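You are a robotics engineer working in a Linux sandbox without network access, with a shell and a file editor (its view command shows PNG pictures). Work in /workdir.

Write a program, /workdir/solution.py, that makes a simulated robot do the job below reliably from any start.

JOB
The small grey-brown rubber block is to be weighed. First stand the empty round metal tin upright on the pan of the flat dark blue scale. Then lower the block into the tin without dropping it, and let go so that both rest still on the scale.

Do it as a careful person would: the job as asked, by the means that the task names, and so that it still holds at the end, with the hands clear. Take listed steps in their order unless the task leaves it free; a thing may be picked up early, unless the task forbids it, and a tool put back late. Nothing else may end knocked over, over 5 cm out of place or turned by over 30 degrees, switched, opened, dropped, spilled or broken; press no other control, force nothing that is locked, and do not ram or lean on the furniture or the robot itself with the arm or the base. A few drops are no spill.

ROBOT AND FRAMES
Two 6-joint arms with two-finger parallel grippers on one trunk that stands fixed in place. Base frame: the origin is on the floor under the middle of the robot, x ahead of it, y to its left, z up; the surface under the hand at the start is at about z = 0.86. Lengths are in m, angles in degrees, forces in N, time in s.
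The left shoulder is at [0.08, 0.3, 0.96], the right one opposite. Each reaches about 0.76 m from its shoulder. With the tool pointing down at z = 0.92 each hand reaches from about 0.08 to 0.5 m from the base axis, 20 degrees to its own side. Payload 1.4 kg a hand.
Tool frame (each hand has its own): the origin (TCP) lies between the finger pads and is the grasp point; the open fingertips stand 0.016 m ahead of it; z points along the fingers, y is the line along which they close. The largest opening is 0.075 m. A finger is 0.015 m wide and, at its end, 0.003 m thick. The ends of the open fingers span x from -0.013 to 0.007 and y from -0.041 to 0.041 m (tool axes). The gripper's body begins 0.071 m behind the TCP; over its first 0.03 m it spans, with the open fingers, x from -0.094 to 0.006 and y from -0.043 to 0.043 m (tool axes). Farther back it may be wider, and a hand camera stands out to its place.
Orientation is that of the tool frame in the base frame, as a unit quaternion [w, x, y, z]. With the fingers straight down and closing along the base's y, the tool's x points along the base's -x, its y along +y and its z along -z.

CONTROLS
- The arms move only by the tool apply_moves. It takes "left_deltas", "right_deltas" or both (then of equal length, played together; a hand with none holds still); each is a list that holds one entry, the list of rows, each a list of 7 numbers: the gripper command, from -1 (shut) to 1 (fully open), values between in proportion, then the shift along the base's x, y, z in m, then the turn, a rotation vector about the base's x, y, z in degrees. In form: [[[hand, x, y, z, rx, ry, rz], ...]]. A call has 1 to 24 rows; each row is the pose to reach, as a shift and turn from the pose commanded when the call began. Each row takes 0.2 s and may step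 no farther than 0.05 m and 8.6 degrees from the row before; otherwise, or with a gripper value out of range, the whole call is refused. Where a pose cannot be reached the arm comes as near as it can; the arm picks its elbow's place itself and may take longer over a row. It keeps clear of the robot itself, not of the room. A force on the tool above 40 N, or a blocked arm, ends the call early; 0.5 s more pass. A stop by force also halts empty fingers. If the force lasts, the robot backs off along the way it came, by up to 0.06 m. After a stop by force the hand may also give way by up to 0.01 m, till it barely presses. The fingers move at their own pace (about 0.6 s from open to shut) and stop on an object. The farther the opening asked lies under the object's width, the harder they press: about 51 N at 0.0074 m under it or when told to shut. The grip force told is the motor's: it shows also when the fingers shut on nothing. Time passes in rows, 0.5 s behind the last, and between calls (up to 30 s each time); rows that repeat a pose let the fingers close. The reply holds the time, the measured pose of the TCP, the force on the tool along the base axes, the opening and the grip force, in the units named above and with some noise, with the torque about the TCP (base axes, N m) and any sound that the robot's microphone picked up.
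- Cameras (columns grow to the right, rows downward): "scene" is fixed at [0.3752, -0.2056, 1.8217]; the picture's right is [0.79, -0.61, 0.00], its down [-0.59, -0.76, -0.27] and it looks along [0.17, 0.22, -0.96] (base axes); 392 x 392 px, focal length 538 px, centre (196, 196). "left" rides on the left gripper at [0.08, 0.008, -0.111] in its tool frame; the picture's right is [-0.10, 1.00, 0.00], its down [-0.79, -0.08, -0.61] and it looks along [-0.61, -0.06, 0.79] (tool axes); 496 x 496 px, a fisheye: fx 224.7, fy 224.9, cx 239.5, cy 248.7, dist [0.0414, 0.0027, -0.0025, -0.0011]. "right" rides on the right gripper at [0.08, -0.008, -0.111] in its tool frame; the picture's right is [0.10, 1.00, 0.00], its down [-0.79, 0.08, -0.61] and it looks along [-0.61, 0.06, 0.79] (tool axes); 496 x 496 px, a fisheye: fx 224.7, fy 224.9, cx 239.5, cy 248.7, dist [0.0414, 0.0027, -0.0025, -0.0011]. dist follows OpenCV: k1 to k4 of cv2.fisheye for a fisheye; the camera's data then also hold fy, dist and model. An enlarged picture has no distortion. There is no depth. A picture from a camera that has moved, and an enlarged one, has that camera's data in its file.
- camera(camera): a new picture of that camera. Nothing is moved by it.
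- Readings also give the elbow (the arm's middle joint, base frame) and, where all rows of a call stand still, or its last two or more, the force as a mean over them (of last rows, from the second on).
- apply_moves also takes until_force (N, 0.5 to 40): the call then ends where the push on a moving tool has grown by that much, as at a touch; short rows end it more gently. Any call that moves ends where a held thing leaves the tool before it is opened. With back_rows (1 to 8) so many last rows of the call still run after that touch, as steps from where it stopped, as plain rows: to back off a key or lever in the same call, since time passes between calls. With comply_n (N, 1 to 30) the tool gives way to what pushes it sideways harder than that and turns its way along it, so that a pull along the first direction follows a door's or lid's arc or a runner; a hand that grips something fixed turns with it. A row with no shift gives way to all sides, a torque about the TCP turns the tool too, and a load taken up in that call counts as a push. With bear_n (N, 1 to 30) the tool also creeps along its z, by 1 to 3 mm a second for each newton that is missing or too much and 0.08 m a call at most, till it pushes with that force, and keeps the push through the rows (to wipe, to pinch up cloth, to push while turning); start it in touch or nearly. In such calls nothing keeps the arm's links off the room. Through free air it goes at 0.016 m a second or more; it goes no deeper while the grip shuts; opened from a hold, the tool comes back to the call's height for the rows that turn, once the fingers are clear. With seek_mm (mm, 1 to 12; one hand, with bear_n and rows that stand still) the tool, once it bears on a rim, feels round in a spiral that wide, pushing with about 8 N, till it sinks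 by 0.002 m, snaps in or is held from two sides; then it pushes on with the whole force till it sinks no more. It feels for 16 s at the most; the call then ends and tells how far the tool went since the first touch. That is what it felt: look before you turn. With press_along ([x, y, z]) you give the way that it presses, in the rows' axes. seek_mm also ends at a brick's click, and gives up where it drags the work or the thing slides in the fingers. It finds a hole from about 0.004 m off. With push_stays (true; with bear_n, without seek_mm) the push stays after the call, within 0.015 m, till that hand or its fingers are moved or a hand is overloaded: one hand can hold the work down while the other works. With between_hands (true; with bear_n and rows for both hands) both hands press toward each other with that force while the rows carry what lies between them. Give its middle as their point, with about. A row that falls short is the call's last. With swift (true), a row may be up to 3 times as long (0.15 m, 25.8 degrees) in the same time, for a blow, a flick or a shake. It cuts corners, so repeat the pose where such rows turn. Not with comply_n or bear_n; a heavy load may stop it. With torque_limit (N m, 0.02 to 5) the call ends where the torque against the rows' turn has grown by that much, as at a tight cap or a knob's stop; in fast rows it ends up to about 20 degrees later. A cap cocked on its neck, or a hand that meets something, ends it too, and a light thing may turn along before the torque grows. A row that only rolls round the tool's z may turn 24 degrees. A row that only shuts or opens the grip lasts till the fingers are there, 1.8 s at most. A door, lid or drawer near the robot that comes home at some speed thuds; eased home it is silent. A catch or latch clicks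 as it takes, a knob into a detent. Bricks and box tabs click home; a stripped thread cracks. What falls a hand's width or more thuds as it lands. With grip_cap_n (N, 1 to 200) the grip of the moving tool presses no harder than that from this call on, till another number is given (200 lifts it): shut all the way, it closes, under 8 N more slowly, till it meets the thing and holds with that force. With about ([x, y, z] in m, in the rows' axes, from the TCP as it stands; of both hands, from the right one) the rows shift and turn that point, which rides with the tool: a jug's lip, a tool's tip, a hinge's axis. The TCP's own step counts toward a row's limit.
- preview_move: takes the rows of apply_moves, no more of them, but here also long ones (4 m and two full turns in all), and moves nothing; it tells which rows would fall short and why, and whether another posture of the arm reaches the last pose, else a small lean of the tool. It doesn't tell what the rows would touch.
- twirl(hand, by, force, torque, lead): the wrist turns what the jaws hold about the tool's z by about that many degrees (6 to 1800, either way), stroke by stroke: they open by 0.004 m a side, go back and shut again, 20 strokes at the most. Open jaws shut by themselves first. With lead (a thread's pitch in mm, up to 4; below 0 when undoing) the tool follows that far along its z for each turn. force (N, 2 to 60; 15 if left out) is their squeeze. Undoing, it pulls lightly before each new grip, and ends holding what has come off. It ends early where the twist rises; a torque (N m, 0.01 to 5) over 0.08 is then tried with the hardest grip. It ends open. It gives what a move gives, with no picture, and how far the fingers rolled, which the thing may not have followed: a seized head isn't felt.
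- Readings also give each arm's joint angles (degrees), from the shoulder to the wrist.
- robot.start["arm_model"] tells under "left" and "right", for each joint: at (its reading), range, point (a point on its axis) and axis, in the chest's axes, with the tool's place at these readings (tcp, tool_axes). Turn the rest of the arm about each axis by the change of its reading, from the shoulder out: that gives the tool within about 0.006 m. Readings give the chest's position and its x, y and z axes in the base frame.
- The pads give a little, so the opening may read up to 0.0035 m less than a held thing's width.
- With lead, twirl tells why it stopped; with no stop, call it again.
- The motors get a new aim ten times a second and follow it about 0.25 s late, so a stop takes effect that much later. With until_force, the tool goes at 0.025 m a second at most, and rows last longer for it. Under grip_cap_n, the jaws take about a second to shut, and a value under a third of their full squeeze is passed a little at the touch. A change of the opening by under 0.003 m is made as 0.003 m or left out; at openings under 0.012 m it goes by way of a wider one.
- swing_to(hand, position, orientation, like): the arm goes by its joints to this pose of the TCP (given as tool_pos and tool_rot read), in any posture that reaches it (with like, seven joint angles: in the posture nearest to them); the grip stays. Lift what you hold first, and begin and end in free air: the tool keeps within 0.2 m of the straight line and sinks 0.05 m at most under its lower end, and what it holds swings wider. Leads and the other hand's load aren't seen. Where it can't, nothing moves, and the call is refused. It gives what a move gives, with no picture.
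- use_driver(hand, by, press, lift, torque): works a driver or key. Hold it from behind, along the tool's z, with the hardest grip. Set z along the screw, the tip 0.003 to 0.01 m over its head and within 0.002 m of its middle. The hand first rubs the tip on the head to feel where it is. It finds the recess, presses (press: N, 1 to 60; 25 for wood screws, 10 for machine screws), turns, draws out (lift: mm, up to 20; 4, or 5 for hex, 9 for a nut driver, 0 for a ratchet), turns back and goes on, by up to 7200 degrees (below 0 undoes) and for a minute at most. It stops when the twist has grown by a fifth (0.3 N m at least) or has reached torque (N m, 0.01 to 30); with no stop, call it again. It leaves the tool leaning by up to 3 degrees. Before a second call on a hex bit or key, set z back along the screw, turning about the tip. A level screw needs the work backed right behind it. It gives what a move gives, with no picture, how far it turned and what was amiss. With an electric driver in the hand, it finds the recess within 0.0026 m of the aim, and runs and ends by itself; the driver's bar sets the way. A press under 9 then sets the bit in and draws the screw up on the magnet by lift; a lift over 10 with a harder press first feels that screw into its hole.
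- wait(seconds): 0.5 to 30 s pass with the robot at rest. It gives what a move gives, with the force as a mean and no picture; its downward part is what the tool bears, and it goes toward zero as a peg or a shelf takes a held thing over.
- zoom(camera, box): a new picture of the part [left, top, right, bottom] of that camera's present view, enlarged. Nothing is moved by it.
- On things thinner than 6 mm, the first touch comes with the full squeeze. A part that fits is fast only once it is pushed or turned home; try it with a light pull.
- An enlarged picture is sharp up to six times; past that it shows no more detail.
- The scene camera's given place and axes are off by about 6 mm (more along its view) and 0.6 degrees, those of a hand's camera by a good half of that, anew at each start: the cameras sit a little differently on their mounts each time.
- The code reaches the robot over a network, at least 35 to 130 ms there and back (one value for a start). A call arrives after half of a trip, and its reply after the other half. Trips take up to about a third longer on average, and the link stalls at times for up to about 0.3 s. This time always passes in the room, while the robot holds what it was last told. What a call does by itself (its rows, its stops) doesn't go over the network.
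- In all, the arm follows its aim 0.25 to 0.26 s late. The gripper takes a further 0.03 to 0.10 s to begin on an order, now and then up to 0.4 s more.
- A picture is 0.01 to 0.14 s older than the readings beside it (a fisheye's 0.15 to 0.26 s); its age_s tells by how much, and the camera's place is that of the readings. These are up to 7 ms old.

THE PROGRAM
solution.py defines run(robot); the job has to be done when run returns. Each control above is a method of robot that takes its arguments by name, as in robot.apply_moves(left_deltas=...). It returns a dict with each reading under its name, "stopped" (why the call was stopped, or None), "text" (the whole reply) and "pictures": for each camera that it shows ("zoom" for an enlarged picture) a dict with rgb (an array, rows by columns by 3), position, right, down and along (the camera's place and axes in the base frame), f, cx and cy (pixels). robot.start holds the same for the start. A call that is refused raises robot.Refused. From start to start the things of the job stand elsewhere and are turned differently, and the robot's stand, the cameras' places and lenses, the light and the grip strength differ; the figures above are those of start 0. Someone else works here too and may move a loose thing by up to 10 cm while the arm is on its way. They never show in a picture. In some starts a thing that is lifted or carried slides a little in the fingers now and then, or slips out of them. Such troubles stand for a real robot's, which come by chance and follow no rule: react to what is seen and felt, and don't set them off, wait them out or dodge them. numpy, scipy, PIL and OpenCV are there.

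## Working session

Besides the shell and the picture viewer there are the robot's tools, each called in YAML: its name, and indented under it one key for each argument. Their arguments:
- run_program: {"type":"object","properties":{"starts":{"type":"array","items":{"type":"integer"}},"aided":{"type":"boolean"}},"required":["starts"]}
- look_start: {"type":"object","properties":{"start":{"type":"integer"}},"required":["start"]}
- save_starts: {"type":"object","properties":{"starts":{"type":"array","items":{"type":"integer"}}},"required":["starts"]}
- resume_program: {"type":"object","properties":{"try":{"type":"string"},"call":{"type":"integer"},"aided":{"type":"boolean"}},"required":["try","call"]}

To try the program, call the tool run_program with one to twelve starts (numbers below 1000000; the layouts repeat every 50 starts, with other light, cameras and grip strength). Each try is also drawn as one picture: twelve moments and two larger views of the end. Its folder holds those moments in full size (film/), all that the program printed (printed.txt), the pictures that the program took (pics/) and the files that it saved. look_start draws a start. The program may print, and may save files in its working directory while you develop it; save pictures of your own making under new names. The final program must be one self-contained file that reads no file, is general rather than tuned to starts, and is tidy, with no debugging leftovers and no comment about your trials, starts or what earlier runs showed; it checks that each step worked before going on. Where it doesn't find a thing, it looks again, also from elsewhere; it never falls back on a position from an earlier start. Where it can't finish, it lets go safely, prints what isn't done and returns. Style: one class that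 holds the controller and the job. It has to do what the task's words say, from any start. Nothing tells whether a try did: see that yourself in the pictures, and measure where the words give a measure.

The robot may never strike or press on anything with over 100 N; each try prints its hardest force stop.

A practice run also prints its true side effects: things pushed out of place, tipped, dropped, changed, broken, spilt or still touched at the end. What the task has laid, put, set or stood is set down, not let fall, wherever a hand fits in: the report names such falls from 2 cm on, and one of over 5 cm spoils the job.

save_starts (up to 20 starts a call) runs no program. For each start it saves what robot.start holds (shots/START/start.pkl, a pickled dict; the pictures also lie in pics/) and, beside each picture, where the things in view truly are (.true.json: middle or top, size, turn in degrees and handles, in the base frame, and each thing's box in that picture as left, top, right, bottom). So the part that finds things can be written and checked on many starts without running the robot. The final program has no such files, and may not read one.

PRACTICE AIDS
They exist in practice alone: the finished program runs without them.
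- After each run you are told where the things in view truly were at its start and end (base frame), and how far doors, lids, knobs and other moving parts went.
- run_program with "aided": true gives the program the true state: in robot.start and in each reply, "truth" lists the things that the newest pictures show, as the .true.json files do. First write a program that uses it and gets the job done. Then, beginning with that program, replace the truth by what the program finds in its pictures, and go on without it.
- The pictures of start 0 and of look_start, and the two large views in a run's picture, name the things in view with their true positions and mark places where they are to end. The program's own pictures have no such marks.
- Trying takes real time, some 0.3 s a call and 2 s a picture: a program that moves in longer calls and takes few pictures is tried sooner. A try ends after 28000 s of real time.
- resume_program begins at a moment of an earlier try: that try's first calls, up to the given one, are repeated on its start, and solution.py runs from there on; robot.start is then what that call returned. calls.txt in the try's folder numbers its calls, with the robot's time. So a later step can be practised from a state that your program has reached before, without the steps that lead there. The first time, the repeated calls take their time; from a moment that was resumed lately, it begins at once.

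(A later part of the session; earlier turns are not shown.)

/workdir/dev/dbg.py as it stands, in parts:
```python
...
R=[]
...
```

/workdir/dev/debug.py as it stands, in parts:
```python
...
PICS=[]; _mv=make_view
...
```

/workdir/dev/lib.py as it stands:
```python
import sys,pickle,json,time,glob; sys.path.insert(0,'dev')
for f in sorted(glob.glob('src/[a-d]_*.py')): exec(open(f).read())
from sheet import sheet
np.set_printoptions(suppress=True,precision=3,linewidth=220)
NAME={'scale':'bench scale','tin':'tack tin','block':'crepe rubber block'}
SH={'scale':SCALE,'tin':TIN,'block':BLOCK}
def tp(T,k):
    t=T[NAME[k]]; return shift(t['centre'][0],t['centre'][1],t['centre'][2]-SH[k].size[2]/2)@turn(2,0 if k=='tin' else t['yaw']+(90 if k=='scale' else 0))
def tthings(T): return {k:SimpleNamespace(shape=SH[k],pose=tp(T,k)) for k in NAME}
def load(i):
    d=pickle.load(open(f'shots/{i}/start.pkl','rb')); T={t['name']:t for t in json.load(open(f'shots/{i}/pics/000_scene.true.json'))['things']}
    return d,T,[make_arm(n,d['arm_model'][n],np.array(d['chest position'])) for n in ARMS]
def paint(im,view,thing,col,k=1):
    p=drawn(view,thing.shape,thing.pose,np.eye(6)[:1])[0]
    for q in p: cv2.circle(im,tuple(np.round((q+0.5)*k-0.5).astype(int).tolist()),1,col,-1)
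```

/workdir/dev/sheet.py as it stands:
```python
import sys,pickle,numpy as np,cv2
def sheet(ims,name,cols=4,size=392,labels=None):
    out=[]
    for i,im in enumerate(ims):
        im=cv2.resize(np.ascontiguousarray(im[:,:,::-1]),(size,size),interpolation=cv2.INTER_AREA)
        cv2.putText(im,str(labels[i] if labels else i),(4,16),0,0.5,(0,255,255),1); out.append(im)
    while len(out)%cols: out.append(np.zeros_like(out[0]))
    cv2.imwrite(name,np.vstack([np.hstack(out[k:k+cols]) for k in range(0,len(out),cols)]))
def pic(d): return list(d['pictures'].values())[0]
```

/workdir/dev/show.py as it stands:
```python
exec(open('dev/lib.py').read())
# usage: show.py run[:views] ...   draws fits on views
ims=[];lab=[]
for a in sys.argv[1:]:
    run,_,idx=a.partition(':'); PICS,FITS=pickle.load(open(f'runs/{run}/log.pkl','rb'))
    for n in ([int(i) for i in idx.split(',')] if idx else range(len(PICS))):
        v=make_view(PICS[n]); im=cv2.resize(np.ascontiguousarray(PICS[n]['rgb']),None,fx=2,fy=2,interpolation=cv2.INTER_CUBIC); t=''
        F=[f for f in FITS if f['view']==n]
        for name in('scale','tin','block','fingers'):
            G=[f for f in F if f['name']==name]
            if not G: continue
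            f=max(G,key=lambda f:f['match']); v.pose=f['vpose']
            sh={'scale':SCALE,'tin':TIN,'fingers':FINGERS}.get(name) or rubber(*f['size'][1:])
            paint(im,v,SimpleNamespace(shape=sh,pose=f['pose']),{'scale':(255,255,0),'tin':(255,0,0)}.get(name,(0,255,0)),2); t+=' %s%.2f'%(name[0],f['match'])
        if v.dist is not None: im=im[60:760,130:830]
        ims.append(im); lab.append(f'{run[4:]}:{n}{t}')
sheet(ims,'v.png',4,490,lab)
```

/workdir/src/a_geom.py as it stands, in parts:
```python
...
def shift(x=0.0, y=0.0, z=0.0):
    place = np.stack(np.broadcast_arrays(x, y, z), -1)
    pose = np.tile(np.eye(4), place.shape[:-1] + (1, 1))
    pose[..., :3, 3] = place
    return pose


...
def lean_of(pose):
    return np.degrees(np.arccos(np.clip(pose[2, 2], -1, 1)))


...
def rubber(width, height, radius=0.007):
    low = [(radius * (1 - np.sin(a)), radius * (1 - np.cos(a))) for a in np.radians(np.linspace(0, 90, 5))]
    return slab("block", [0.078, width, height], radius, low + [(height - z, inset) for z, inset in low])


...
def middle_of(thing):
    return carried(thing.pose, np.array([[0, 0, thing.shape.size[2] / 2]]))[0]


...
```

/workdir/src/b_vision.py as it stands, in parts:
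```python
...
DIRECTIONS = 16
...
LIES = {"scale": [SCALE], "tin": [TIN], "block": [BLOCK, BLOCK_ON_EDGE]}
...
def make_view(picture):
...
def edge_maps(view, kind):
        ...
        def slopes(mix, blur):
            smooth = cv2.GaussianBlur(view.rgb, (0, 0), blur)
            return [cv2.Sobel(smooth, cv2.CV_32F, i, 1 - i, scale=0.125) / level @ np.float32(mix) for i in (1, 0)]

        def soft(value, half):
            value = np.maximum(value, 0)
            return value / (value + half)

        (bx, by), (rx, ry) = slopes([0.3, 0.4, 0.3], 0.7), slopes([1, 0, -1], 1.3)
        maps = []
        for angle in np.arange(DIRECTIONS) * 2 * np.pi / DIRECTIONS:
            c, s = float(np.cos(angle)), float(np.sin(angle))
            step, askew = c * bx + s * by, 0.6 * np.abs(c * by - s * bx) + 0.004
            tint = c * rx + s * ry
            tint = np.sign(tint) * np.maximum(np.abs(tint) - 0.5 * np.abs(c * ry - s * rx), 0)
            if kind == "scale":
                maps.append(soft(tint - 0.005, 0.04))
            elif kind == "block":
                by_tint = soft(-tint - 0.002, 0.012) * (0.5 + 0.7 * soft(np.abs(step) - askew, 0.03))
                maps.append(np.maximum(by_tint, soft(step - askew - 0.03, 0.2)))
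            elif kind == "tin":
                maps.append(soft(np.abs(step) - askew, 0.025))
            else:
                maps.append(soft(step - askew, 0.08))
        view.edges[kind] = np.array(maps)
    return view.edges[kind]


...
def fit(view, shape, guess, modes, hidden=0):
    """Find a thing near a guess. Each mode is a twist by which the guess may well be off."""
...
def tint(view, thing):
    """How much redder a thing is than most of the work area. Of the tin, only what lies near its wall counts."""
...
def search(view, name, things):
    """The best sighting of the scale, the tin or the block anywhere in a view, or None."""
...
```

View /workdir/v.png

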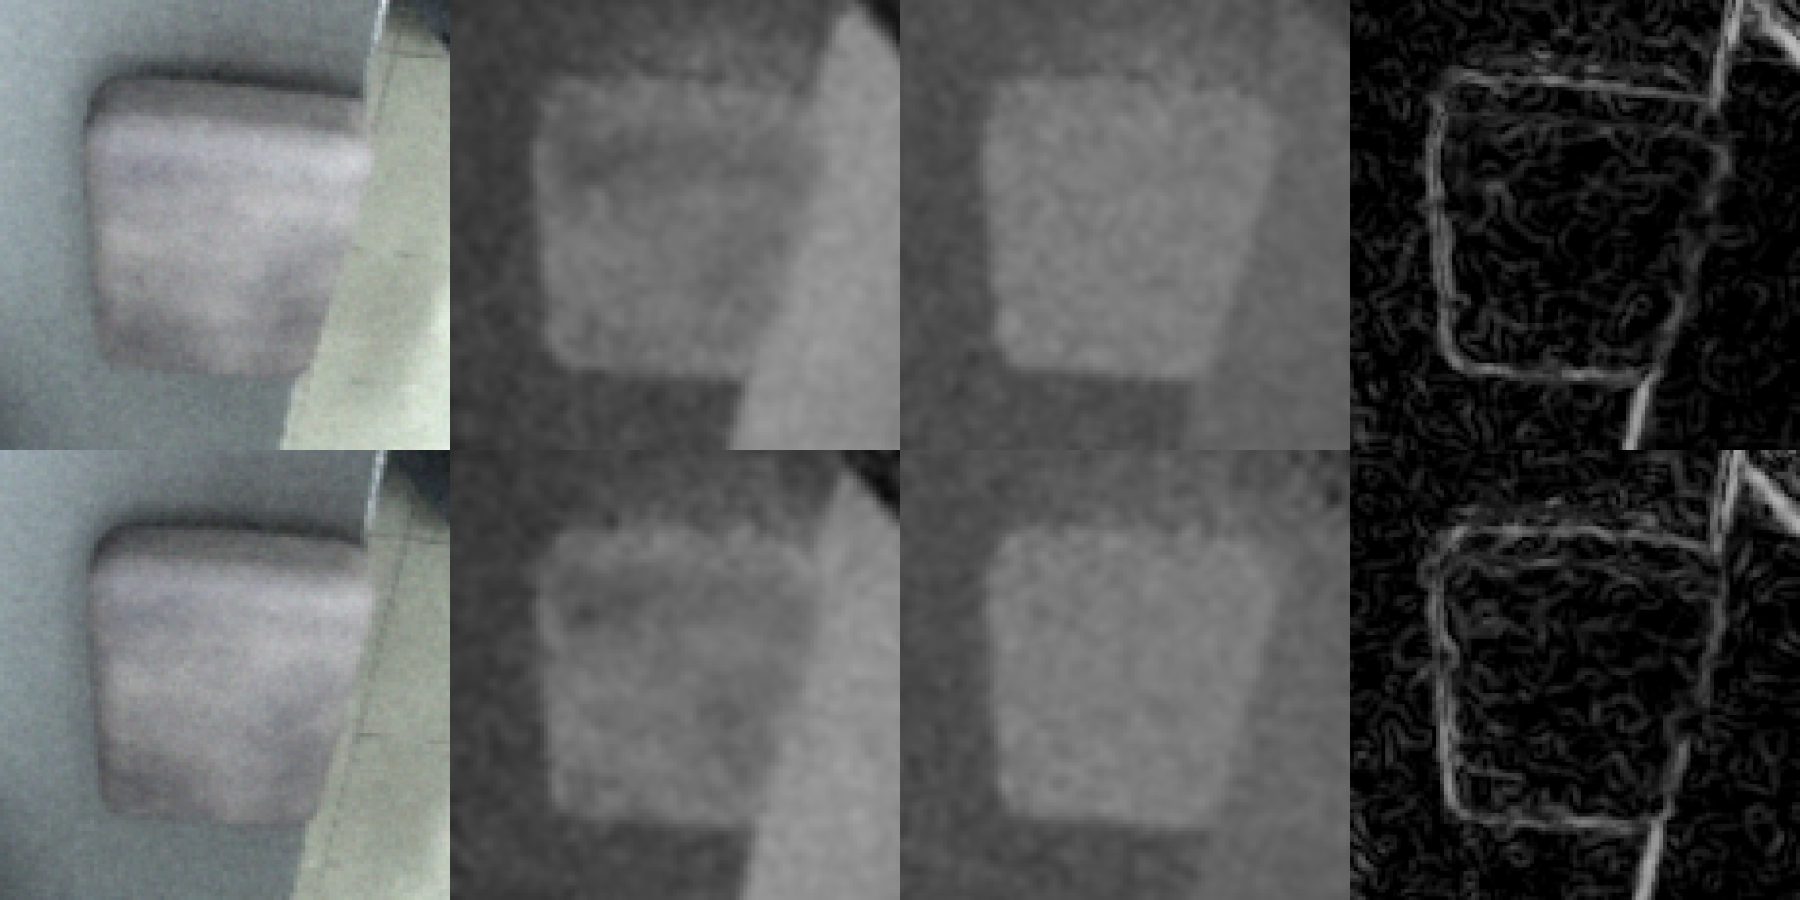

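```bash
cd /workdir && ls runs | sed 's/_start.*//' | sort | uniq -c | tr '\n' ' ' && cat > dev/t_collect.py <<'E'
exec(open('dev/lib.py').read())
D=[]
for run in sorted(glob.glob('runs/*/log.pkl')):
    try: PICS,FITS=pickle.load(open(run,'rb'))
    except Exception as e: continue
    seen={}
    for f in FITS:
        if f['name']=='block' and 'vpose' in f and f['view'] is not None and PICS[f['view']].get('model')=='fisheye' and 'hidden' in f:
            k=f['view']
            if k not in seen: seen[k]=f
    for k,f in seen.items():
        D.append(dict(run=run.split('/')[1],pic={a:b for a,b in PICS[k].items()},**f))
print(len(D)); pickle.dump(D,open('dev/blockfits.pkl','wb'))
m=np.array([d['match'] for d in D]); print(np.histogram(m,np.arange(0,1,0.05)))
for d in D:
    if d['match']<0.38: print(d['run'],d['view'],round(d['match'],2),len(d['modes']),d['size'])
E
python dev/t_collect.py
```

```text
      1 003       3 004       1 005       1 006       3 007      12 008      12 009      12 010       6 011      12 012      10 013       1 014       1 015       1 016       1 017       8 018 561
(array([  3,   2,   2,   5,   7,  28,   8,  17,  16,  33,  48, 136, 164,  78,  12,   2,   0,   0,   0]), array([0.  , 0.05, 0.1 , 0.15, 0.2 , 0.25, 0.3 , 0.35, 0.4 , 0.45, 0.5 , 0.55, 0.6 , 0.65, 0.7 , 0.75, 0.8 , 0.85, 0.9 , 0.95]))
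007_start4 13 0.31 4 [0.078 0.052 0.022]
007_start4 14 0.35 4 [0.078 0.052 0.022]
007_start4 15 0.31 4 [0.078 0.052 0.022]
007_start9 17 0.28 4 [0.078 0.052 0.022]
007_start9 18 0.28 4 [0.078 0.052 0.022]
007_start9 19 0.29 4 [0.078 0.052 0.022]
007_start9 23 0.26 4 [0.078 0.052 0.022]
007_start9 24 0.29 4 [0.078 0.052 0.022]
007_start9 25 0.31 4 [0.078 0.052 0.022]
007_start9 29 0.29 4 [0.078 0.052 0.022]
007_start9 30 0.25 6 [0.078 0.052 0.022]
007_start9 31 0.3 4 [0.078 0.052 0.022]
007_start9 35 0.3 4 [0.078 0.052 0.022]
007_start9 36 0.25 6 [0.078 0.052 0.022]
007_start9 37 0.3 4 [0.078 0.052 0.022]
007_start9 41 0.28 4 [0.078 0.052 0.022]
007_start9 42 0.25 6 [0.078 0.052 0.022]
007_start9 43 0.21 4 [0.078 0.052 0.022]
007_start9 47 0.26 4 [0.078 0.052 0.022]
007_start9 48 0.3 4 [0.078 0.052 0.022]
007_start9 49 0.28 4 [0.078 0.052 0.022]
007_start9 53 0.27 4 [0.078 0.052 0.022]
007_start9 54 0.29 4 [0.078 0.052 0.022]
007_start9 55 0.28 4 [0.078 0.052 0.022]
007_start9 59 0.26 4 [0.078 0.052 0.022]
007_start9 60 0.25 6 [0.078 0.052 0.022]
007_start9 61 0.26 4 [0.078 0.052 0.022]
007_start9 65 0.28 4 [0.078 0.052 0.022]
007_start9 66 0.29 4 [0.078 0.052 0.022]
007_start9 67 0.28 4 [0.078 0.052 0.022]
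007_start9 71 0.28 4 [0.078 0.052 0.022]
007_start9 72 0.29 4 [0.078 0.052 0.022]
007_start9 73 0.27 4 [0.078 0.052 0.022]
007_start9 77 0.25 4 [0.078 0.052 0.022]
007_start9 78 0.25 6 [0.078 0.052 0.022]
007_start9 79 0.29 4 [0.078 0.052 0.022]
008_start11 11 0.37 6 [0.078 0.052 0.022]
008_start11 13 0.36 6 [0.078 0.052 0.022]
008_start11 17 0.36 6 [0.078 0.052 0.022]
008_start11 23 0.37 6 [0.078 0.052 0.022]
008_start11 27 0.38 6 [0.078 0.052 0.022]
008_start11 29 0.36 6 [0.078 0.052 0.022]
008_start11 31 0.37 6 [0.078 0.052 0.022]
008_start11 33 0.37 6 [0.078 0.052 0.022]
009_start11 15 0.37 6 [0.078 0.052 0.022]
009_start11 16 0.35 6 [0.078 0.052 0.022]
009_start18 11 0.37 6 [0.078 0.052 0.022]
009_start19 11 0.03 6 [0.078 0.052 0.022]
009_start21 11 0.09 6 [0.078 0.052 0.022]
009_start25 10 0.14 6 [0.078 0.052 0.022]
010_start72 11 0.02 6 [0.078 0.052 0.022]
011_start0 11 0.23 6 [0.078 0.052 0.022]
011_start100 11 0.23 6 [0.078 0.052 0.022]
012_start62 13 0.33 4 [0.078 0.052 0.022]
013_start69 20 0.27 6 [0.078 0.052 0.022]
013_start69 21 0.29 6 [0.078 0.052 0.022]
018_start76 14 0.19 6 [0.078 0.052 0.022]
018_start76 16 0.19 6 [0.078 0.052 0.022]
018_start76 18 0.16 6 [0.078 0.052 0.022]
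018_start76 20 0.18 6 [0.078 0.052 0.022]
018_start76 22 0.18 6 [0.078 0.052 0.022]
018_start76 24 0.07 6 [0.078 0.052 0.022]
018_start76 26 0.33 6 [0.078 0.052 0.022]
018_start76 27 0.32 6 [0.078 0.052 0.022]
018_start81 11 0.11 6 [0.078 0.052 0.022]
018_start82 11 0.0 6 [0.078 0.052 0.022]
```

```bash
cd /workdir && cat > dev/t_edge2.py <<'E'
exec(open('dev/lib.py').read())
cv2.setNumThreads(1)
_em=edge_maps
def variant(mode):
    def em(view,kind):
        if kind!='block' or mode=='old': return _em(view,kind)
        if kind not in view.edges:
            level = cv2.GaussianBlur(view.rgb, (0, 0), 7) + 12
            def slopes(mix, blur):
                smooth = cv2.GaussianBlur(view.rgb, (0, 0), blur)
                return [cv2.Sobel(smooth, cv2.CV_32F, i, 1 - i, scale=0.125) / level @ np.float32(mix) for i in (1, 0)]
            def soft(value, half):
                value = np.maximum(value, 0); return value / (value + half)
            (bx, by), (rx, ry), (gx,gy) = slopes([0.3, 0.4, 0.3], 0.7), slopes([1, 0, -1], 1.3), slopes([1,-1,0],1.3)
            maps=[]
            for angle in np.arange(DIRECTIONS) * 2 * np.pi / DIRECTIONS:
                c, s = float(np.cos(angle)), float(np.sin(angle))
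                step, askew = c * bx + s * by, 0.6 * np.abs(c * by - s * bx) + 0.004
                t1=-(c*rx+s*ry)-0.5*np.abs(c*ry-s*rx); t2=-(c*gx+s*gy)-0.5*np.abs(c*gy-s*gx)
                if mode=='max': t=soft(np.maximum(t1,1.6*t2)-0.002,0.012)*(0.5+0.7*soft(np.abs(step)-askew,0.03))
                if mode=='rg': t=soft(t2-0.001,0.006)*(0.5+0.7*soft(np.abs(step)-askew,0.03))
                if mode=='max2': t=soft(np.maximum(t1,2*t2)-0.002,0.012)*(0.65+0.5*soft(np.abs(step)-askew,0.03))
                if mode=='rg2': t=soft(t2-0.001,0.005)*(0.7+0.4*soft(np.abs(step)-askew,0.03))
                maps.append(np.maximum(t,soft(step-askew-0.03,0.2)))
            view.edges[kind]=np.array(maps)
        return view.edges[kind]
    return em
D=[d for d in pickle.load(open('dev/blockfits.pkl','rb')) if d['run'][:3]>='008']
MOVED={('009_start19',11),('009_start21',11),('009_start25',10),('010_start72',11),('011_start0',11),('011_start100',11),('018_start76',24),('018_start81',11),('018_start82',11)}
D=[d for i,d in enumerate(D) if d['match']<0.45 or i%4==0]
for mode in sys.argv[1:]:
    edge_maps=variant(mode); R=[]; rng=np.random.default_rng(1)
    for d in D:
        v=make_view(d['pic']); v.pose=d['vpose']; sh=rubber(*d['size'][1:])
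        h=0 if d['hidden'] is None else np.unpackbits(d['hidden'])[:v.free.size].reshape(v.free.shape)
        f=fit(v,sh,d['guess'],d['modes'],h); a=rng.uniform(0,6.28); r=rng.uniform(0.045,0.1); neg=np.nan; nd=np.nan
        if len(d['modes'])==6 and d['guess'][2,3]<0.875:
            g=shift(r*np.cos(a),r*np.sin(a))@d['guess']; q=fit(v,sh,g,d['modes'],h); neg=q.match; nd=np.linalg.norm((q.pose-d['pose'])[:3,3])
        R.append((d['run'],d['view'],len(d['modes']),(d['run'],d['view']) in MOVED,d['match'],f.match,np.linalg.norm((f.pose-d['pose'])[:3,3])*1e3,neg,nd))
    pickle.dump(R,open(f'dev/e_{mode}.pkl','wb'))
    P=np.array([r[5] for r in R if not r[3]]); N=np.array([r[7] for r in R if not r[3] and r[8]>0.015])
    print(mode,len(P),'pos',np.percentile(P,[0,2,5,10,25,50]),'neg',np.percentile(N,[50,75,90,98,100]),'moved',np.array([r[5] for r in R if r[3]]),'shift',np.percentile([r[6] for r in R if not r[3]],[50,90,99,100]),flush=True)
    print('   ',[(r[0][2:],r[1],round(r[5],2)) for r in sorted([r for r in R if not r[3]],key=lambda r:r[5])[:10]],flush=True)
E
export OMP_NUM_THREADS=1 OPENBLAS_NUM_THREADS=1; (time python dev/t_edge2.py old max rg > /tmp/a.txt) & (python dev/t_edge2.py max2 rg2 > /tmp/b.txt); wait; cat /tmp/a.txt /tmp/b.txt
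```

```text
old 157 pos [0.158 0.191 0.329 0.369 0.443 0.58 ] neg [0.117 0.191 0.257 0.397 0.459] moved [0.029 0.09  0.141 0.019 0.234 0.231 0.072 0.107 0.004] shift [0. 0. 0. 0.]
    [('8_start76', 18, np.float64(0.16)), ('8_start76', 20, np.float64(0.18)), ('8_start76', 22, np.float64(0.18)), ('8_start76', 16, np.float64(0.19)), ('8_start76', 14, np.float64(0.19)), ('3_start69', 20, np.float64(0.27)), ('3_start69', 21, np.float64(0.29)), ('8_start76', 27, np.float64(0.32)), ('2_start62', 13, np.float64(0.33)), ('8_start76', 26, np.float64(0.33))]
max 157 pos [0.281 0.312 0.385 0.426 0.484 0.594] neg [0.152 0.211 0.275 0.409 0.463] moved [0.031 0.091 0.158 0.022 0.235 0.242 0.091 0.109 0.008] shift [0.079 0.554 1.594 2.472]
    [('3_start69', 20, np.float64(0.28)), ('3_start69', 21, np.float64(0.29)), ('8_start76', 18, np.float64(0.31)), ('8_start76', 20, np.float64(0.31)), ('8_start76', 22, np.float64(0.33)), ('2_start62', 13, np.float64(0.33)), ('8_start76', 14, np.float64(0.35)), ('8_start76', 16, np.float64(0.35)), ('8_start76', 27, np.float64(0.39)), ('8_start11', 31, np.float64(0.41))]
rg 157 pos [0.263 0.343 0.404 0.452 0.517 0.607] neg [0.131 0.194 0.249 0.368 0.412] moved [0.033 0.075 0.194 0.153 0.22  0.227 0.083 0.111 0.009] shift [0.139 0.699 1.727 2.594]
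    [('3_start69', 20, np.float64(0.26)), ('3_start69', 21, np.float64(0.27)), ('2_start62', 13, np.float64(0.3)), ('8_start76', 20, np.float64(0.34)), ('8_start76', 18, np.float64(0.35)), ('8_start76', 22, np.float64(0.36)), ('8_start76', 14, np.float64(0.39)), ('8_start76', 16, np.float64(0.4)), ('8_start76', 27, np.float64(0.41)), ('3_start70', 18, np.float64(0.41))]
max2 157 pos [0.29  0.374 0.435 0.478 0.529 0.631] neg [0.165 0.231 0.302 0.423 0.471] moved [0.008 0.146 0.204 0.167 0.233 0.254 0.104 0.113 0.012] shift [0.182 0.689 2.061 2.672]
    [('3_start69', 21, np.float64(0.29)), ('3_start69', 20, np.float64(0.29)), ('2_start62', 13, np.float64(0.33)), ('8_start76', 20, np.float64(0.37)), ('8_start76', 18, np.float64(0.38)), ('8_start76', 22, np.float64(0.4)), ('8_start76', 14, np.float64(0.42)), ('8_start76', 16, np.float64(0.42)), ('3_start70', 18, np.float64(0.44)), ('8_start76', 27, np.float64(0.45))]
rg2 157 pos [0.267 0.399 0.456 0.499 0.54  0.643] neg [0.153 0.21  0.288 0.325 0.431] moved [0.01  0.128 0.225 0.18  0.221 0.243 0.114 0.112 0.014] shift [ 0.23   0.823  3.009 23.832]
    [('3_start69', 20, np.float64(0.27)), ('3_start69', 21, np.float64(0.28)), ('2_start62', 13, np.float64(0.29)), ('8_start76', 20, np.float64(0.4)), ('8_start76', 18, np.float64(0.41)), ('8_start76', 22, np.float64(0.43)), ('3_start70', 18, np.float64(0.44)), ('8_start76', 14, np.float64(0.45)), ('8_start76', 16, np.float64(0.46)), ('8_start76', 27, np.float64(0.46))]
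real	3m0.498s
user	2m47.439s
sys	0m11.653s
```

```bash
cd /workdir && python - <<'E'
import pickle,numpy as np
for m in ('rg','rg2','max2'):
    R=pickle.load(open(f'dev/e_{m}.pkl','rb'))
    print(m,[(r[0],r[1],round(r[6],1),round(r[5],2)) for r in R if r[6]>2.2 and not r[3]])
    print('  neg',[(r[0],r[1],round(r[7],2),round(r[8]*1e3)) for r in R if r[7]>0.28 and r[8]>0.015 and not r[3]])
E
python dev/show.py 013_start69:20,21 012_start62:13 013_start70:18
```

```text
rg [('018_start76', 18, np.float64(2.6), np.float64(0.35))]
  neg [('009_start23', 14, np.float64(0.31), 48), ('012_start53', 11, np.float64(0.32), 33), ('018_start76', 16, np.float64(0.4), 110), ('018_start76', 22, np.float64(0.41), 107)]
rg2 [('013_start69', 20, np.float64(23.8), np.float64(0.27)), ('013_start69', 21, np.float64(3.3), np.float64(0.28)), ('018_start76', 18, np.float64(2.8), np.float64(0.41)), ('018_start76', 22, np.float64(2.4), np.float64(0.43))]
  neg [('009_start23', 14, np.float64(0.33), 48), ('010_start22', 11, np.float64(0.29), 34), ('010_start30', 15, np.float64(0.29), 23), ('012_start53', 11, np.float64(0.33), 32), ('013_start69', 21, np.float64(0.29), 59), ('014_start64', 7, np.float64(0.32), 73), ('018_start76', 16, np.float64(0.29), 105), ('018_start76', 22, np.float64(0.43), 107)]
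max2 [('018_start76', 18, np.float64(2.7), np.float64(0.38)), ('018_start76', 22, np.float64(2.3), np.float64(0.4))]
  neg [('008_start11', 15, np.float64(0.3), 81), ('008_start11', 17, np.float64(0.29), 73), ('008_start11', 25, np.float64(0.31), 68), ('009_start23', 14, np.float64(0.34), 46), ('012_start53', 11, np.float64(0.32), 32), ('013_start68', 15, np.float64(0.28), 90), ('013_start69', 21, np.float64(0.3), 59), ('014_start64', 7, np.float64(0.31), 73), ('018_start76', 16, np.float64(0.46), 110), ('018_start76', 22, np.float64(0.47), 107)]
```

View /workdir/v.png

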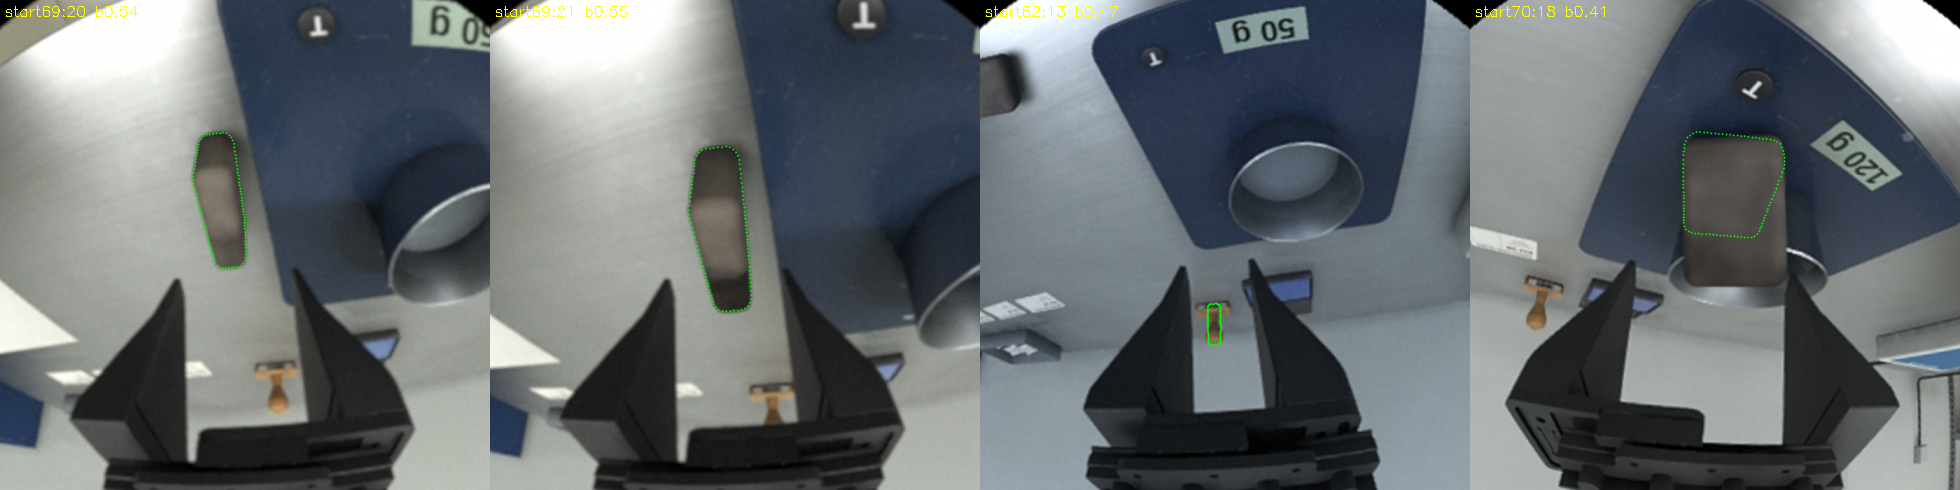

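```bash
cd /workdir && grep -v "send" runs/012_start62/dbg.txt | cut -c1-250 | sed -n 1,70p; python dev/show.py 012_start62:10,11,12,13,14,15
```

```text
     fit 2 block m0.39 sh1.00 su2.1 [ 2.1 -5.6 -0.2  0.   0.  -4.4]
     fit 2 block m0.30 sh1.00 su1.2 [-3.5 -2.9 -1.   0.   0.  -0.5]
     fit 2 block m0.30 sh1.00 su0.5 [-1.8 -1.  -0.3  0.   0.  -0.3]
     fit 2 block m0.33 sh1.00 su1.8 [ 0.8 -7.1 -0.6  0.   0.  -0.7]
     fit 2 block m0.33 sh1.00 su0.7 [ 0.6  2.7  0.6  0.   0.  -0. ]
     fit 2 block m0.39 sh1.00 su3.4 [ 6.3 -1.1  8.6  0.   0.  -2.4]
SURVEY {'scale': ([0.525, 0.278, 0.871], 0, 0, 0.63, 0.022), 'tin': ([0.652, -0.004, 0.885], 0, 0, 0.73, 0.05), 'block': ([0.388, 0.028, 0.871], 71, 0, 0.39, 0.022)} {'tin': 155, 'block': 154}
     fit 3 fingers m0.72 sh0.86 su1.5 [-1.9 -2.2 -1.8 -0.3  0.1  0.1]
     fit 4 scale m0.56 sh0.97 su1.6 [  9.9 -12.3   4.9   0.1  -1.3   0.5]
CALIB left [-2.4  2.3 -0.6] [-6.8 12.9 -3.1 -0.1  1.3 -0.5]
     fit 5 fingers m0.67 sh0.91 su1.9 [ 1.2  6.9 -1.  -0.2 -0.2 -0. ]
     fit 6 scale m0.54 sh0.90 su1.7 [ 8.3  4.3 20.8  1.5 -3.5  1.9]
CALIB right [ 4.6 -3.3 -4.2] [ 1.1  6.9 -6.2  1.8  3.4 -1.9]
STEP tin left c1.9 tilt50 lean14 final True goal[0.543 0.278 0.882] sl26/137
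     fit 7 tin m0.70 sh1.00 su2.2 [ 7.  -6.8  7.1 -0.3 -0.4  0. ]
 SEEN tin [ 0.659 -0.01   0.892] off 12 0.028
     fit 8 tin m0.66 sh1.00 su0.3 [ 0.7  2.1 -0.2 -0.2  0.  -0. ]
 SEEN tin [ 0.66  -0.008  0.892] off 2 0.009
 LOWER to [0.659 0.043 0.908]
 LOWERED [ 0.3  0.9 -2.6  0.1  0.3  0. ]
     fit 9 tin m0.69 sh1.00 su1.2 [ 2.4  1.2  3.   0.7 -2.6 -0.1]
 LOAD [ 2.3  1.3  3.1  0.7 -2.6 -0. ] seen [ 0.646 -0.002  0.917]
     fit 10 tin m0.72 sh1.00 su1.4 [-0.4  0.9 -4.9  2.2  3.3 -0. ]
 LOAD [ 2.3  2.2 -1.9  2.9  0.6  0.1] seen [0.543 0.277 0.931]
     fit 10 scale m0.50 sh0.34 su0.5 [ 0.8 -0.5  1.7 -0.  -0.1 -0.1]
 SEEN scale [0.526 0.277 0.873] off 2 0.035
 LOWER to [0.541 0.331 0.924]
 LOWERED [ 2.3  0.7  2.2 -0.1 -1.1  0.3]
     fit 13 block m0.33 sh0.92 su1.5 [-2.8  5.1 -0.6  0.   0.  -0.7]
     fit 13 block m0.41 sh0.84 su1.3 [ 0.8 -4.6 -0.9  0.   0.   1. ]
     fit 13 block m0.28 sh1.00 su3.0 [10.8 -0.9  4.   0.   0.  -0.3]
     fit 13 block m0.35 sh1.00 su1.7 [ 0.9 -6.4 -1.   0.   0.  -1.3]
     fit 13 block m0.34 sh1.00 su0.9 [ 1.   3.1  0.1  0.   0.  -0.6]
     fit 13 block m0.47 sh1.00 su1.9 [ 3.8 -1.2  4.8  0.   0.  -1.2]
SURVEY {'scale': ([0.525, 0.278, 0.871], 0, 0, 0.63, 0.022), 'tin': ([0.545, 0.279, 0.907], 0, 0, 0.59, 0.05), 'block': ([0.381, 0.043, 0.871], 69, 0, 0.41, 0.022)} {'tin': 166, 'block': 208}
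STEP block left c1.1 tilt20 lean0 final True goal[0.545 0.279 0.886] sl58/41
     fit 14 block m0.46 sh1.00 su1.2 [ 7.2 -5.8 -1.2  0.3 -0.1 -0.4]
     fit 14 block m0.19 sh1.00 su2.7 [21.5  3.  -1.1 -0.2  0.2 -1.1]
 SEEN block [0.388 0.038 0.87 ] off 9 0.028
     fit 15 block m0.47 sh1.00 su0.3 [-0.5 -1.6  0.9 -0.1 -0.   0.2]
     fit 15 block m0.16 sh1.00 su2.2 [15.   7.1 -2.4 -0.4 -0.2 -0.8]
 SEEN block [0.387 0.036 0.871] off 2 0.009
 LOWER to [0.389 0.041 0.881]
 LOWERED [ 0.1 -0.3 -1.1  0.2 -0.  -0.3]
     fit 16 block m0.49 sh0.68 su0.8 [-0.4 -1.1  3.4 -0.6  0.4  0.5]
 LOAD [ 1.1 -0.   3.4 -0.1 -0.7  0.5] seen [0.385 0.04  0.901]
     fit 17 block m0.72 sh0.70 su0.8 [-1.3 -0.7  0.3 -0.2  0.6  0.3]
 LOAD [-0.1 -0.8  3.7 -0.3 -0.1  0.8] seen [0.542 0.276 0.971]
     fit 17 tin m0.74 sh0.74 su1.4 [-0.5  1.8  1.2  1.6 -0.1  0. ]
 SEEN tin [0.545 0.28  0.908] off 2 0.035
     fit 18 block m0.67 sh0.67 su0.7 [ 0.9  0.1  1.6  0.1 -4.  -0.4]
 LOAD [ 0.7 -0.7  5.3 -0.3 -4.1  0.4] seen [0.545 0.28  0.961]
     fit 18 tin m0.73 sh0.76 su0.5 [ 3.   0.1 -0.2  0.3 -0.   0. ]
 SEEN tin [0.548 0.279 0.907] off 3 0.035
 LOWER to [0.545 0.28  0.904]
 LOWERED [ 1.   0.2  2.3  0.1 -0.5 -0. ]
SURVEY {'scale': ([0.525, 0.278, 0.871], 0, 0, 0.63, 0.022), 'tin': ([0.549, 0.281, 0.907], 0, 0, 0.73, 0.05), 'block': ([0.545, 0.282, 0.897], 0, 0, 0.58, 0.022)} {'tin': 186, 'block': 208}
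cpu 15.908845883999998
```

View /workdir/v.png

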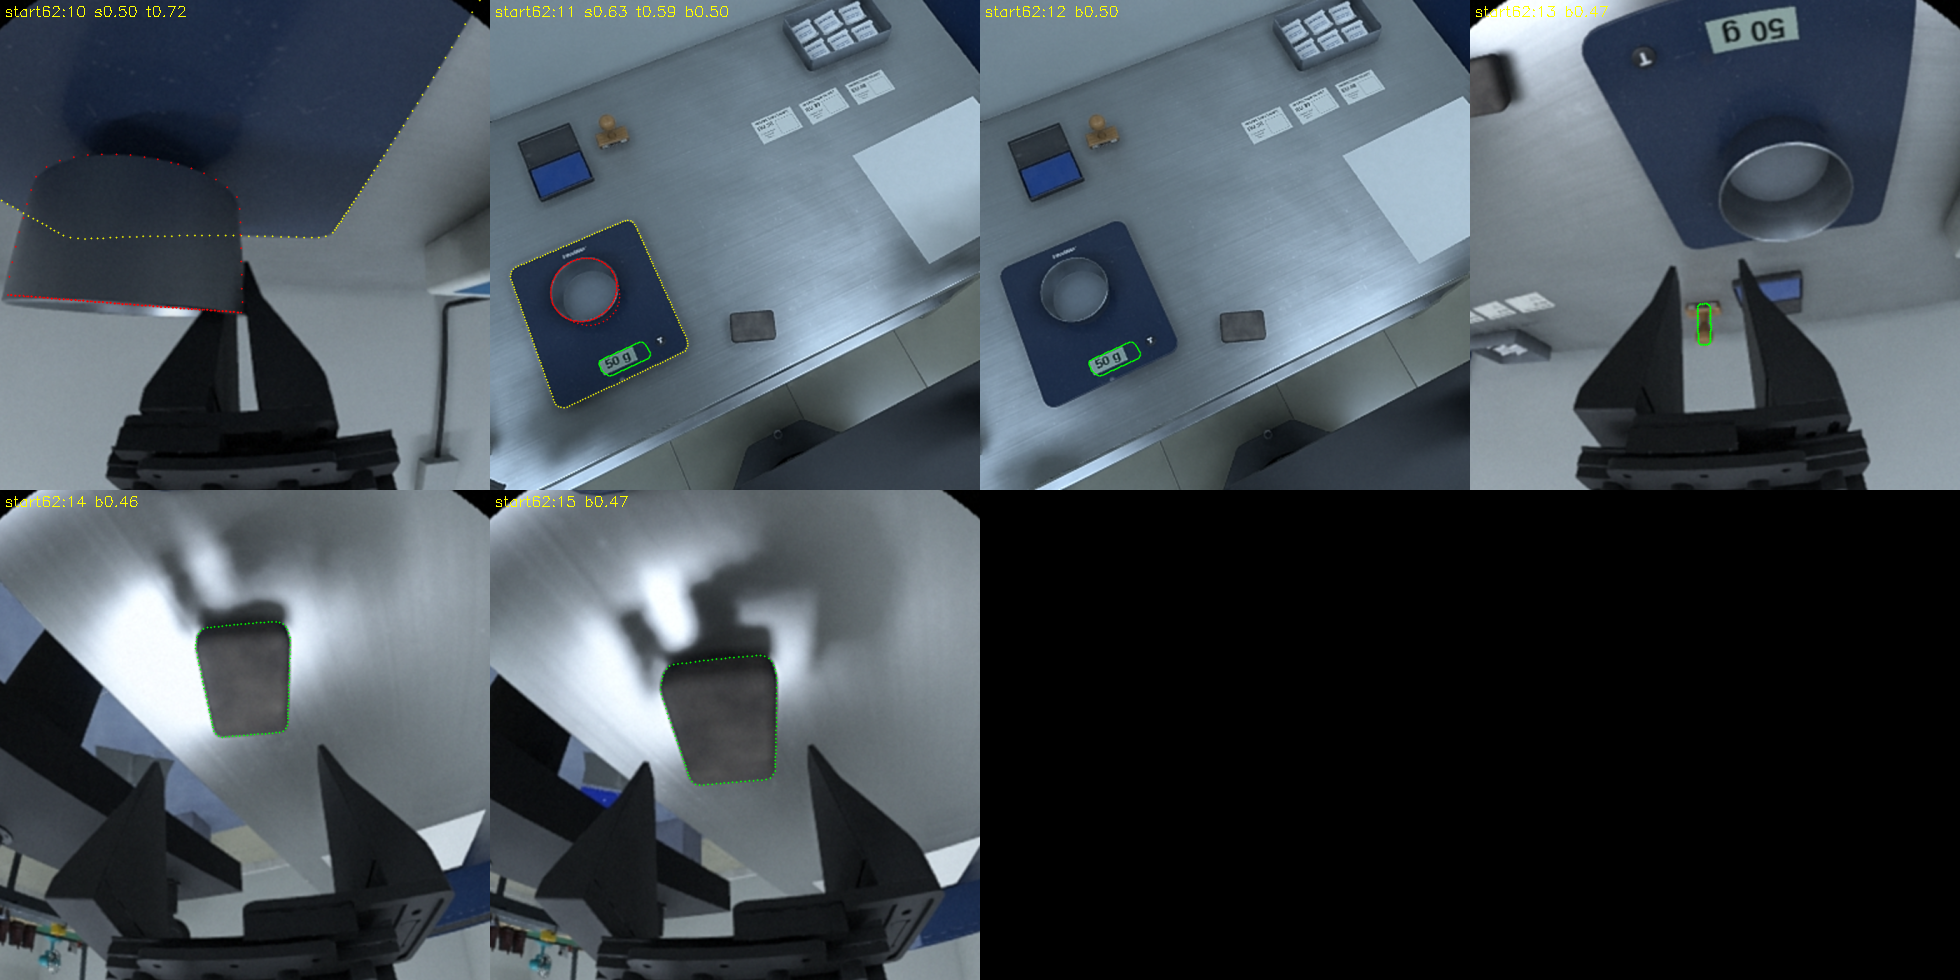

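```bash
cd /workdir && cp -r src old/src4 && cat dev/t_scene.py dev/t_rest.py && ls shots | wc -l && ls shots | sort -n | tr '\n' ' '
```

```text
exec(open('dev/lib.py').read())
from multiprocessing import Pool
def one(i):
    d,T,arms=load(i); v=make_view(d['pictures']['scene']); s=f'{i:2d}'; t0=time.time(); things={}
    for k in NAME:
        f=search(v,k,things)
        if f is None: s+=f' | {k} NONE'; continue
        things[k]=f; e=(f.pose[:3,3]-tp(T,k)[:3,3])*1000
        s+=f" | {k} {e.round(0)} {(yaw_of(f.pose)-yaw_of(tp(T,k))+90)%180-90:.1f} m{f.match:.2f} t{tint(v,f):.2f} h{f.shape.size[2]}"
    return s+' %.1f'%(time.time()-t0)
for s in Pool(2).map(one,range(35)): print(s)
exec(open('dev/lib.py').read())
import re
from multiprocessing import Pool
def one(d):
    PICS,FITS=pickle.load(open(d+'/log.pkl','rb')); L=open(d+'/dbg.txt').read().split('\n')
    tr=[re.findall(r'tin\[([^\]]*)\]t(\d+)f[\d.]+ block\[([^\]]*)\]t(\d+)',L[i-1]) for i,l in enumerate(L) if l.startswith('SURVEY')]
    sc=[p for p in PICS if p.get('model')!='fisheye' and p['position'][2]>1.4]
    out=[]; last=None
    if len(sc)!=len(tr): return [d+' mismatch']
    for p,t in zip(sc,tr):
        if not t or t==last: continue
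        last=t; t=t[0]; v=make_view(p); f={}
        for n in LIES:
            s=search(v,n,f)
            if s is None: break
            f[n]=s
        o=''; odd=len(f)<3
        for n,c,tl in(('tin',t[0],t[1]),('block',t[2],t[3])):
            if n not in f: o+=f' | {n} NONE'; continue
            e=(middle_of(f[n])-eval(c))*1e3
            odd|=int(tl)>3 or lean_of(f[n].pose)>3 or abs(e[2])>4 or eval(c)[2]>0.92
            o+=f" | {n} err{e.round()} lean {lean_of(f[n].pose):.0f}/{tl} m{f[n].match:.2f} h{f[n].shape.size[2]}"
        if odd: out.append(d+o)
    return out+['ok %d'%len(sc)] if out else []
for r in Pool(2).map(one,sorted(d for a in sys.argv[1:] for d in glob.glob(f'runs/{a}_*'))):
    for l in r: print(l)
35
0 1 2 3 4 5 6 7 8 9 10 11 12 13 14 15 16 17 18 19 20 21 22 23 24 25 26 27 28 29 30 31 32 33 34 
```

```bash
cd /workdir && cat > dev/t_scene2.py <<'E'
exec(open('dev/lib.py').read())
import re
from multiprocessing import Pool
cv2.setNumThreads(1)
def cases():
    C=[]
    for d in sorted(glob.glob('runs/0[01]*')):
        if d[5:8]<'008': continue
        try: PICS,FITS=pickle.load(open(d+'/log.pkl','rb')); L=open(d+'/dbg.txt').read().split('\n')
        except Exception: continue
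        tr=[re.findall(r'tin\[([^\]]*)\]t(\d+)f[\d.]+ block\[([^\]]*)\]t(\d+)',L[i-1]) for i,l in enumerate(L) if l.startswith('SURVEY')]
        sc=[p for p in PICS if p.get('model')!='fisheye' and p['position'][2]>1.4]
        if len(sc)!=len(tr): 
            C.append((d,0,sc[0],None)); continue
        last=None
        for k,(p,t) in enumerate(zip(sc,tr)):
            if not t or t==last: continue
            last=t; C.append((d,k,p,t[0]))
    return C
def one(c):
    d,k,p,t=c; v=make_view(p); f={}
    for n in LIES:
        s=search(v,n,f)
        if s is None: return (d,k,n,None)
        f[n]=s
    b=f['block']
    e=(middle_of(b)-eval(t[2]))*1e3 if t else np.zeros(3)
    return (d,k,e,b.match,tint(v,b),lean_of(b.pose),int(t[3]) if t else 0)
R=Pool(2).map(one,cases()); pickle.dump(R,open(f'dev/s_{sys.argv[1]}.pkl','wb'))
G=[r for r in R if r[3] is not None]
print(len(R),'missed',[r[:3] for r in R if r[3] is None])
print('match',np.percentile([r[3] for r in G],[0,1,5,25,50]),'tint',np.percentile([r[4] for r in G],[0,1,5,50,95,100]))
for r in G:
    if np.linalg.norm(r[2][:2])>22 or abs(r[2][2])>5 or r[3]<0.45: print(r)
E
export OMP_NUM_THREADS=1 OPENBLAS_NUM_THREADS=1
time python dev/t_scene2.py old
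```

```text
310 missed [('runs/012_start62', 0, 'block')]
match [0.415 0.452 0.49  0.539 0.585] tint [0.073 0.077 0.088 0.108 0.118 0.125]
('runs/010_start31', 3, array([-23.449, -13.584,   0.   ]), np.float64(0.5095531663354665), np.float32(0.10290147), np.float64(0.0), 0)
('runs/011_start100', 0, array([-1.569, 24.837,  0.   ]), np.float64(0.5468104539055233), np.float32(0.11209304), np.float64(0.0), 0)
('runs/011_start100', 1, array([-1.677, 24.686,  0.   ]), np.float64(0.5499452200502184), np.float32(0.10814203), np.float64(0.0), 0)
('runs/011_start100', 2, array([-2.397, 23.907,  0.   ]), np.float64(0.5358615148311762), np.float32(0.1067015), np.float64(0.0), 0)
('runs/011_start100', 3, array([-2.577, 28.2  ,  0.   ]), np.float64(0.6632329634184058), np.float32(0.108296625), np.float64(0.0), 0)
('runs/011_start78', 0, array([22.458, 11.623,  0.   ]), np.float64(0.44856781918727584), np.float32(0.10668291), np.float64(0.0), 0)
('runs/011_start78', 1, array([22.269, 11.615,  0.   ]), np.float64(0.4476389612603166), np.float32(0.10474677), np.float64(0.0), 0)
('runs/012_start58', 0, array([-9.489, 25.224,  0.   ]), np.float64(0.5579816824016216), np.float32(0.10766205), np.float64(0.0), 0)
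('runs/012_start58', 1, array([-9.536, 25.25 ,  0.   ]), np.float64(0.5449422942443144), np.float32(0.109280795), np.float64(0.0), 0)
('runs/012_start58', 2, array([-9.32 , 25.393,  0.   ]), np.float64(0.5478414940198396), np.float32(0.10845148), np.float64(0.0), 0)
('runs/012_start58', 3, array([-15.915,  22.477,   0.   ]), np.float64(0.5507219818431165), np.float32(0.103512496), np.float64(0.0), 0)
('runs/013_start70', 3, array([  7.839,  11.118, -29.   ]), np.float64(0.47372382446317646), np.float32(0.10829723), np.float64(0.0), 65)
('runs/013_start74', 4, array([1.778, 5.145, 0.   ]), np.float64(0.415410520677981), np.float32(0.09110402), np.float64(0.0), 0)
real	4m14.183s
user	7m52.675s
sys	0m24.301s
```

```bash
cd /workdir && python - <<'E'
s=open('src/b_vision.py').read()
a=s.index('        (bx, by), (rx, ry) = slopes(')
b=s.index('        view.edges[kind] = np.array(maps)')
s=s[:a]+'''        bx, by = slopes([0.3, 0.4, 0.3], 0.7)
        tx, ty = slopes([1, 0, -1] if kind == "scale" else [-1, 1, 0], 1.3)
        maps = []
        for angle in np.arange(DIRECTIONS) * 2 * np.pi / DIRECTIONS:
            c, s = float(np.cos(angle)), float(np.sin(angle))
            step, askew = c * bx + s * by, 0.6 * np.abs(c * by - s * bx) + 0.004
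            tinge = c * tx + s * ty - 0.5 * np.abs(c * ty - s * tx)
            if kind == "scale":  # bluer than what lies round it
                maps.append(soft(tinge - 0.005, 0.04))
            elif kind == "block":  # redder, or much darker
                redder = soft(tinge - 0.001, 0.005) * (0.7 + 0.4 * soft(np.abs(step) - askew, 0.03))
                maps.append(np.maximum(redder, soft(step - askew - 0.03, 0.2)))
            elif kind == "tin":  # shiny: lighter or darker
                maps.append(soft(np.abs(step) - askew, 0.025))
            else:  # the black fingers
                maps.append(soft(step - askew, 0.08))
'''+s[b:]
open('src/b_vision.py','w').write(s)
E
export OMP_NUM_THREADS=1 OPENBLAS_NUM_THREADS=1
time python dev/t_scene2.py new
```

```text
310 missed [('runs/012_start60', 0, 'block'), ('runs/012_start62', 0, 'block')]
match [0.46  0.468 0.529 0.603 0.647] tint [0.045 0.076 0.088 0.108 0.118 0.123]
('runs/009_start24', 0, array([ 346.716, -399.997,    0.   ]), np.float64(0.5035087830985158), np.float32(0.04533246), np.float64(0.0), 0)
('runs/010_start31', 3, array([-22.021, -11.405,   0.   ]), np.float64(0.5824324803842525), np.float32(0.10389299), np.float64(8.537736462515939e-07), 0)
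('runs/011_start100', 0, array([-1.844, 25.005,  0.   ]), np.float64(0.6317911165393194), np.float32(0.111835524), np.float64(0.0), 0)
('runs/011_start100', 1, array([-1.989, 24.829,  0.   ]), np.float64(0.653705158629903), np.float32(0.110156104), np.float64(8.537736462515939e-07), 0)
('runs/011_start100', 2, array([-2.665, 23.8  ,  0.   ]), np.float64(0.6172713652103216), np.float32(0.10569984), np.float64(0.0), 0)
('runs/011_start100', 3, array([-2.972, 28.523,  0.   ]), np.float64(0.6983286299571771), np.float32(0.108392045), np.float64(8.537736462515939e-07), 0)
('runs/011_start78', 0, array([21.996, 11.572,  0.   ]), np.float64(0.4625555297372655), np.float32(0.10662128), np.float64(0.0), 0)
('runs/011_start78', 1, array([22.095, 11.344,  0.   ]), np.float64(0.4599108236432605), np.float32(0.10567616), np.float64(0.0), 0)
('runs/012_start58', 0, array([-9.443, 25.338,  0.   ]), np.float64(0.6532392158956746), np.float32(0.10762447), np.float64(0.0), 0)
('runs/012_start58', 1, array([-9.722, 25.178,  0.   ]), np.float64(0.6079959032876283), np.float32(0.10897899), np.float64(0.0), 0)
('runs/012_start58', 2, array([-9.392, 25.289,  0.   ]), np.float64(0.5933058806687148), np.float32(0.10863857), np.float64(0.0), 0)
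('runs/012_start58', 3, array([-9.698, 24.822,  0.   ]), np.float64(0.5406817372389942), np.float32(0.10237506), np.float64(0.0), 0)
('runs/013_start70', 3, array([  7.21,   9.03, -29.  ]), np.float64(0.47289600717088764), np.float32(0.107549906), np.float64(0.0), 65)
real	4m24.293s
user	8m7.249s
sys	0m24.077s
```

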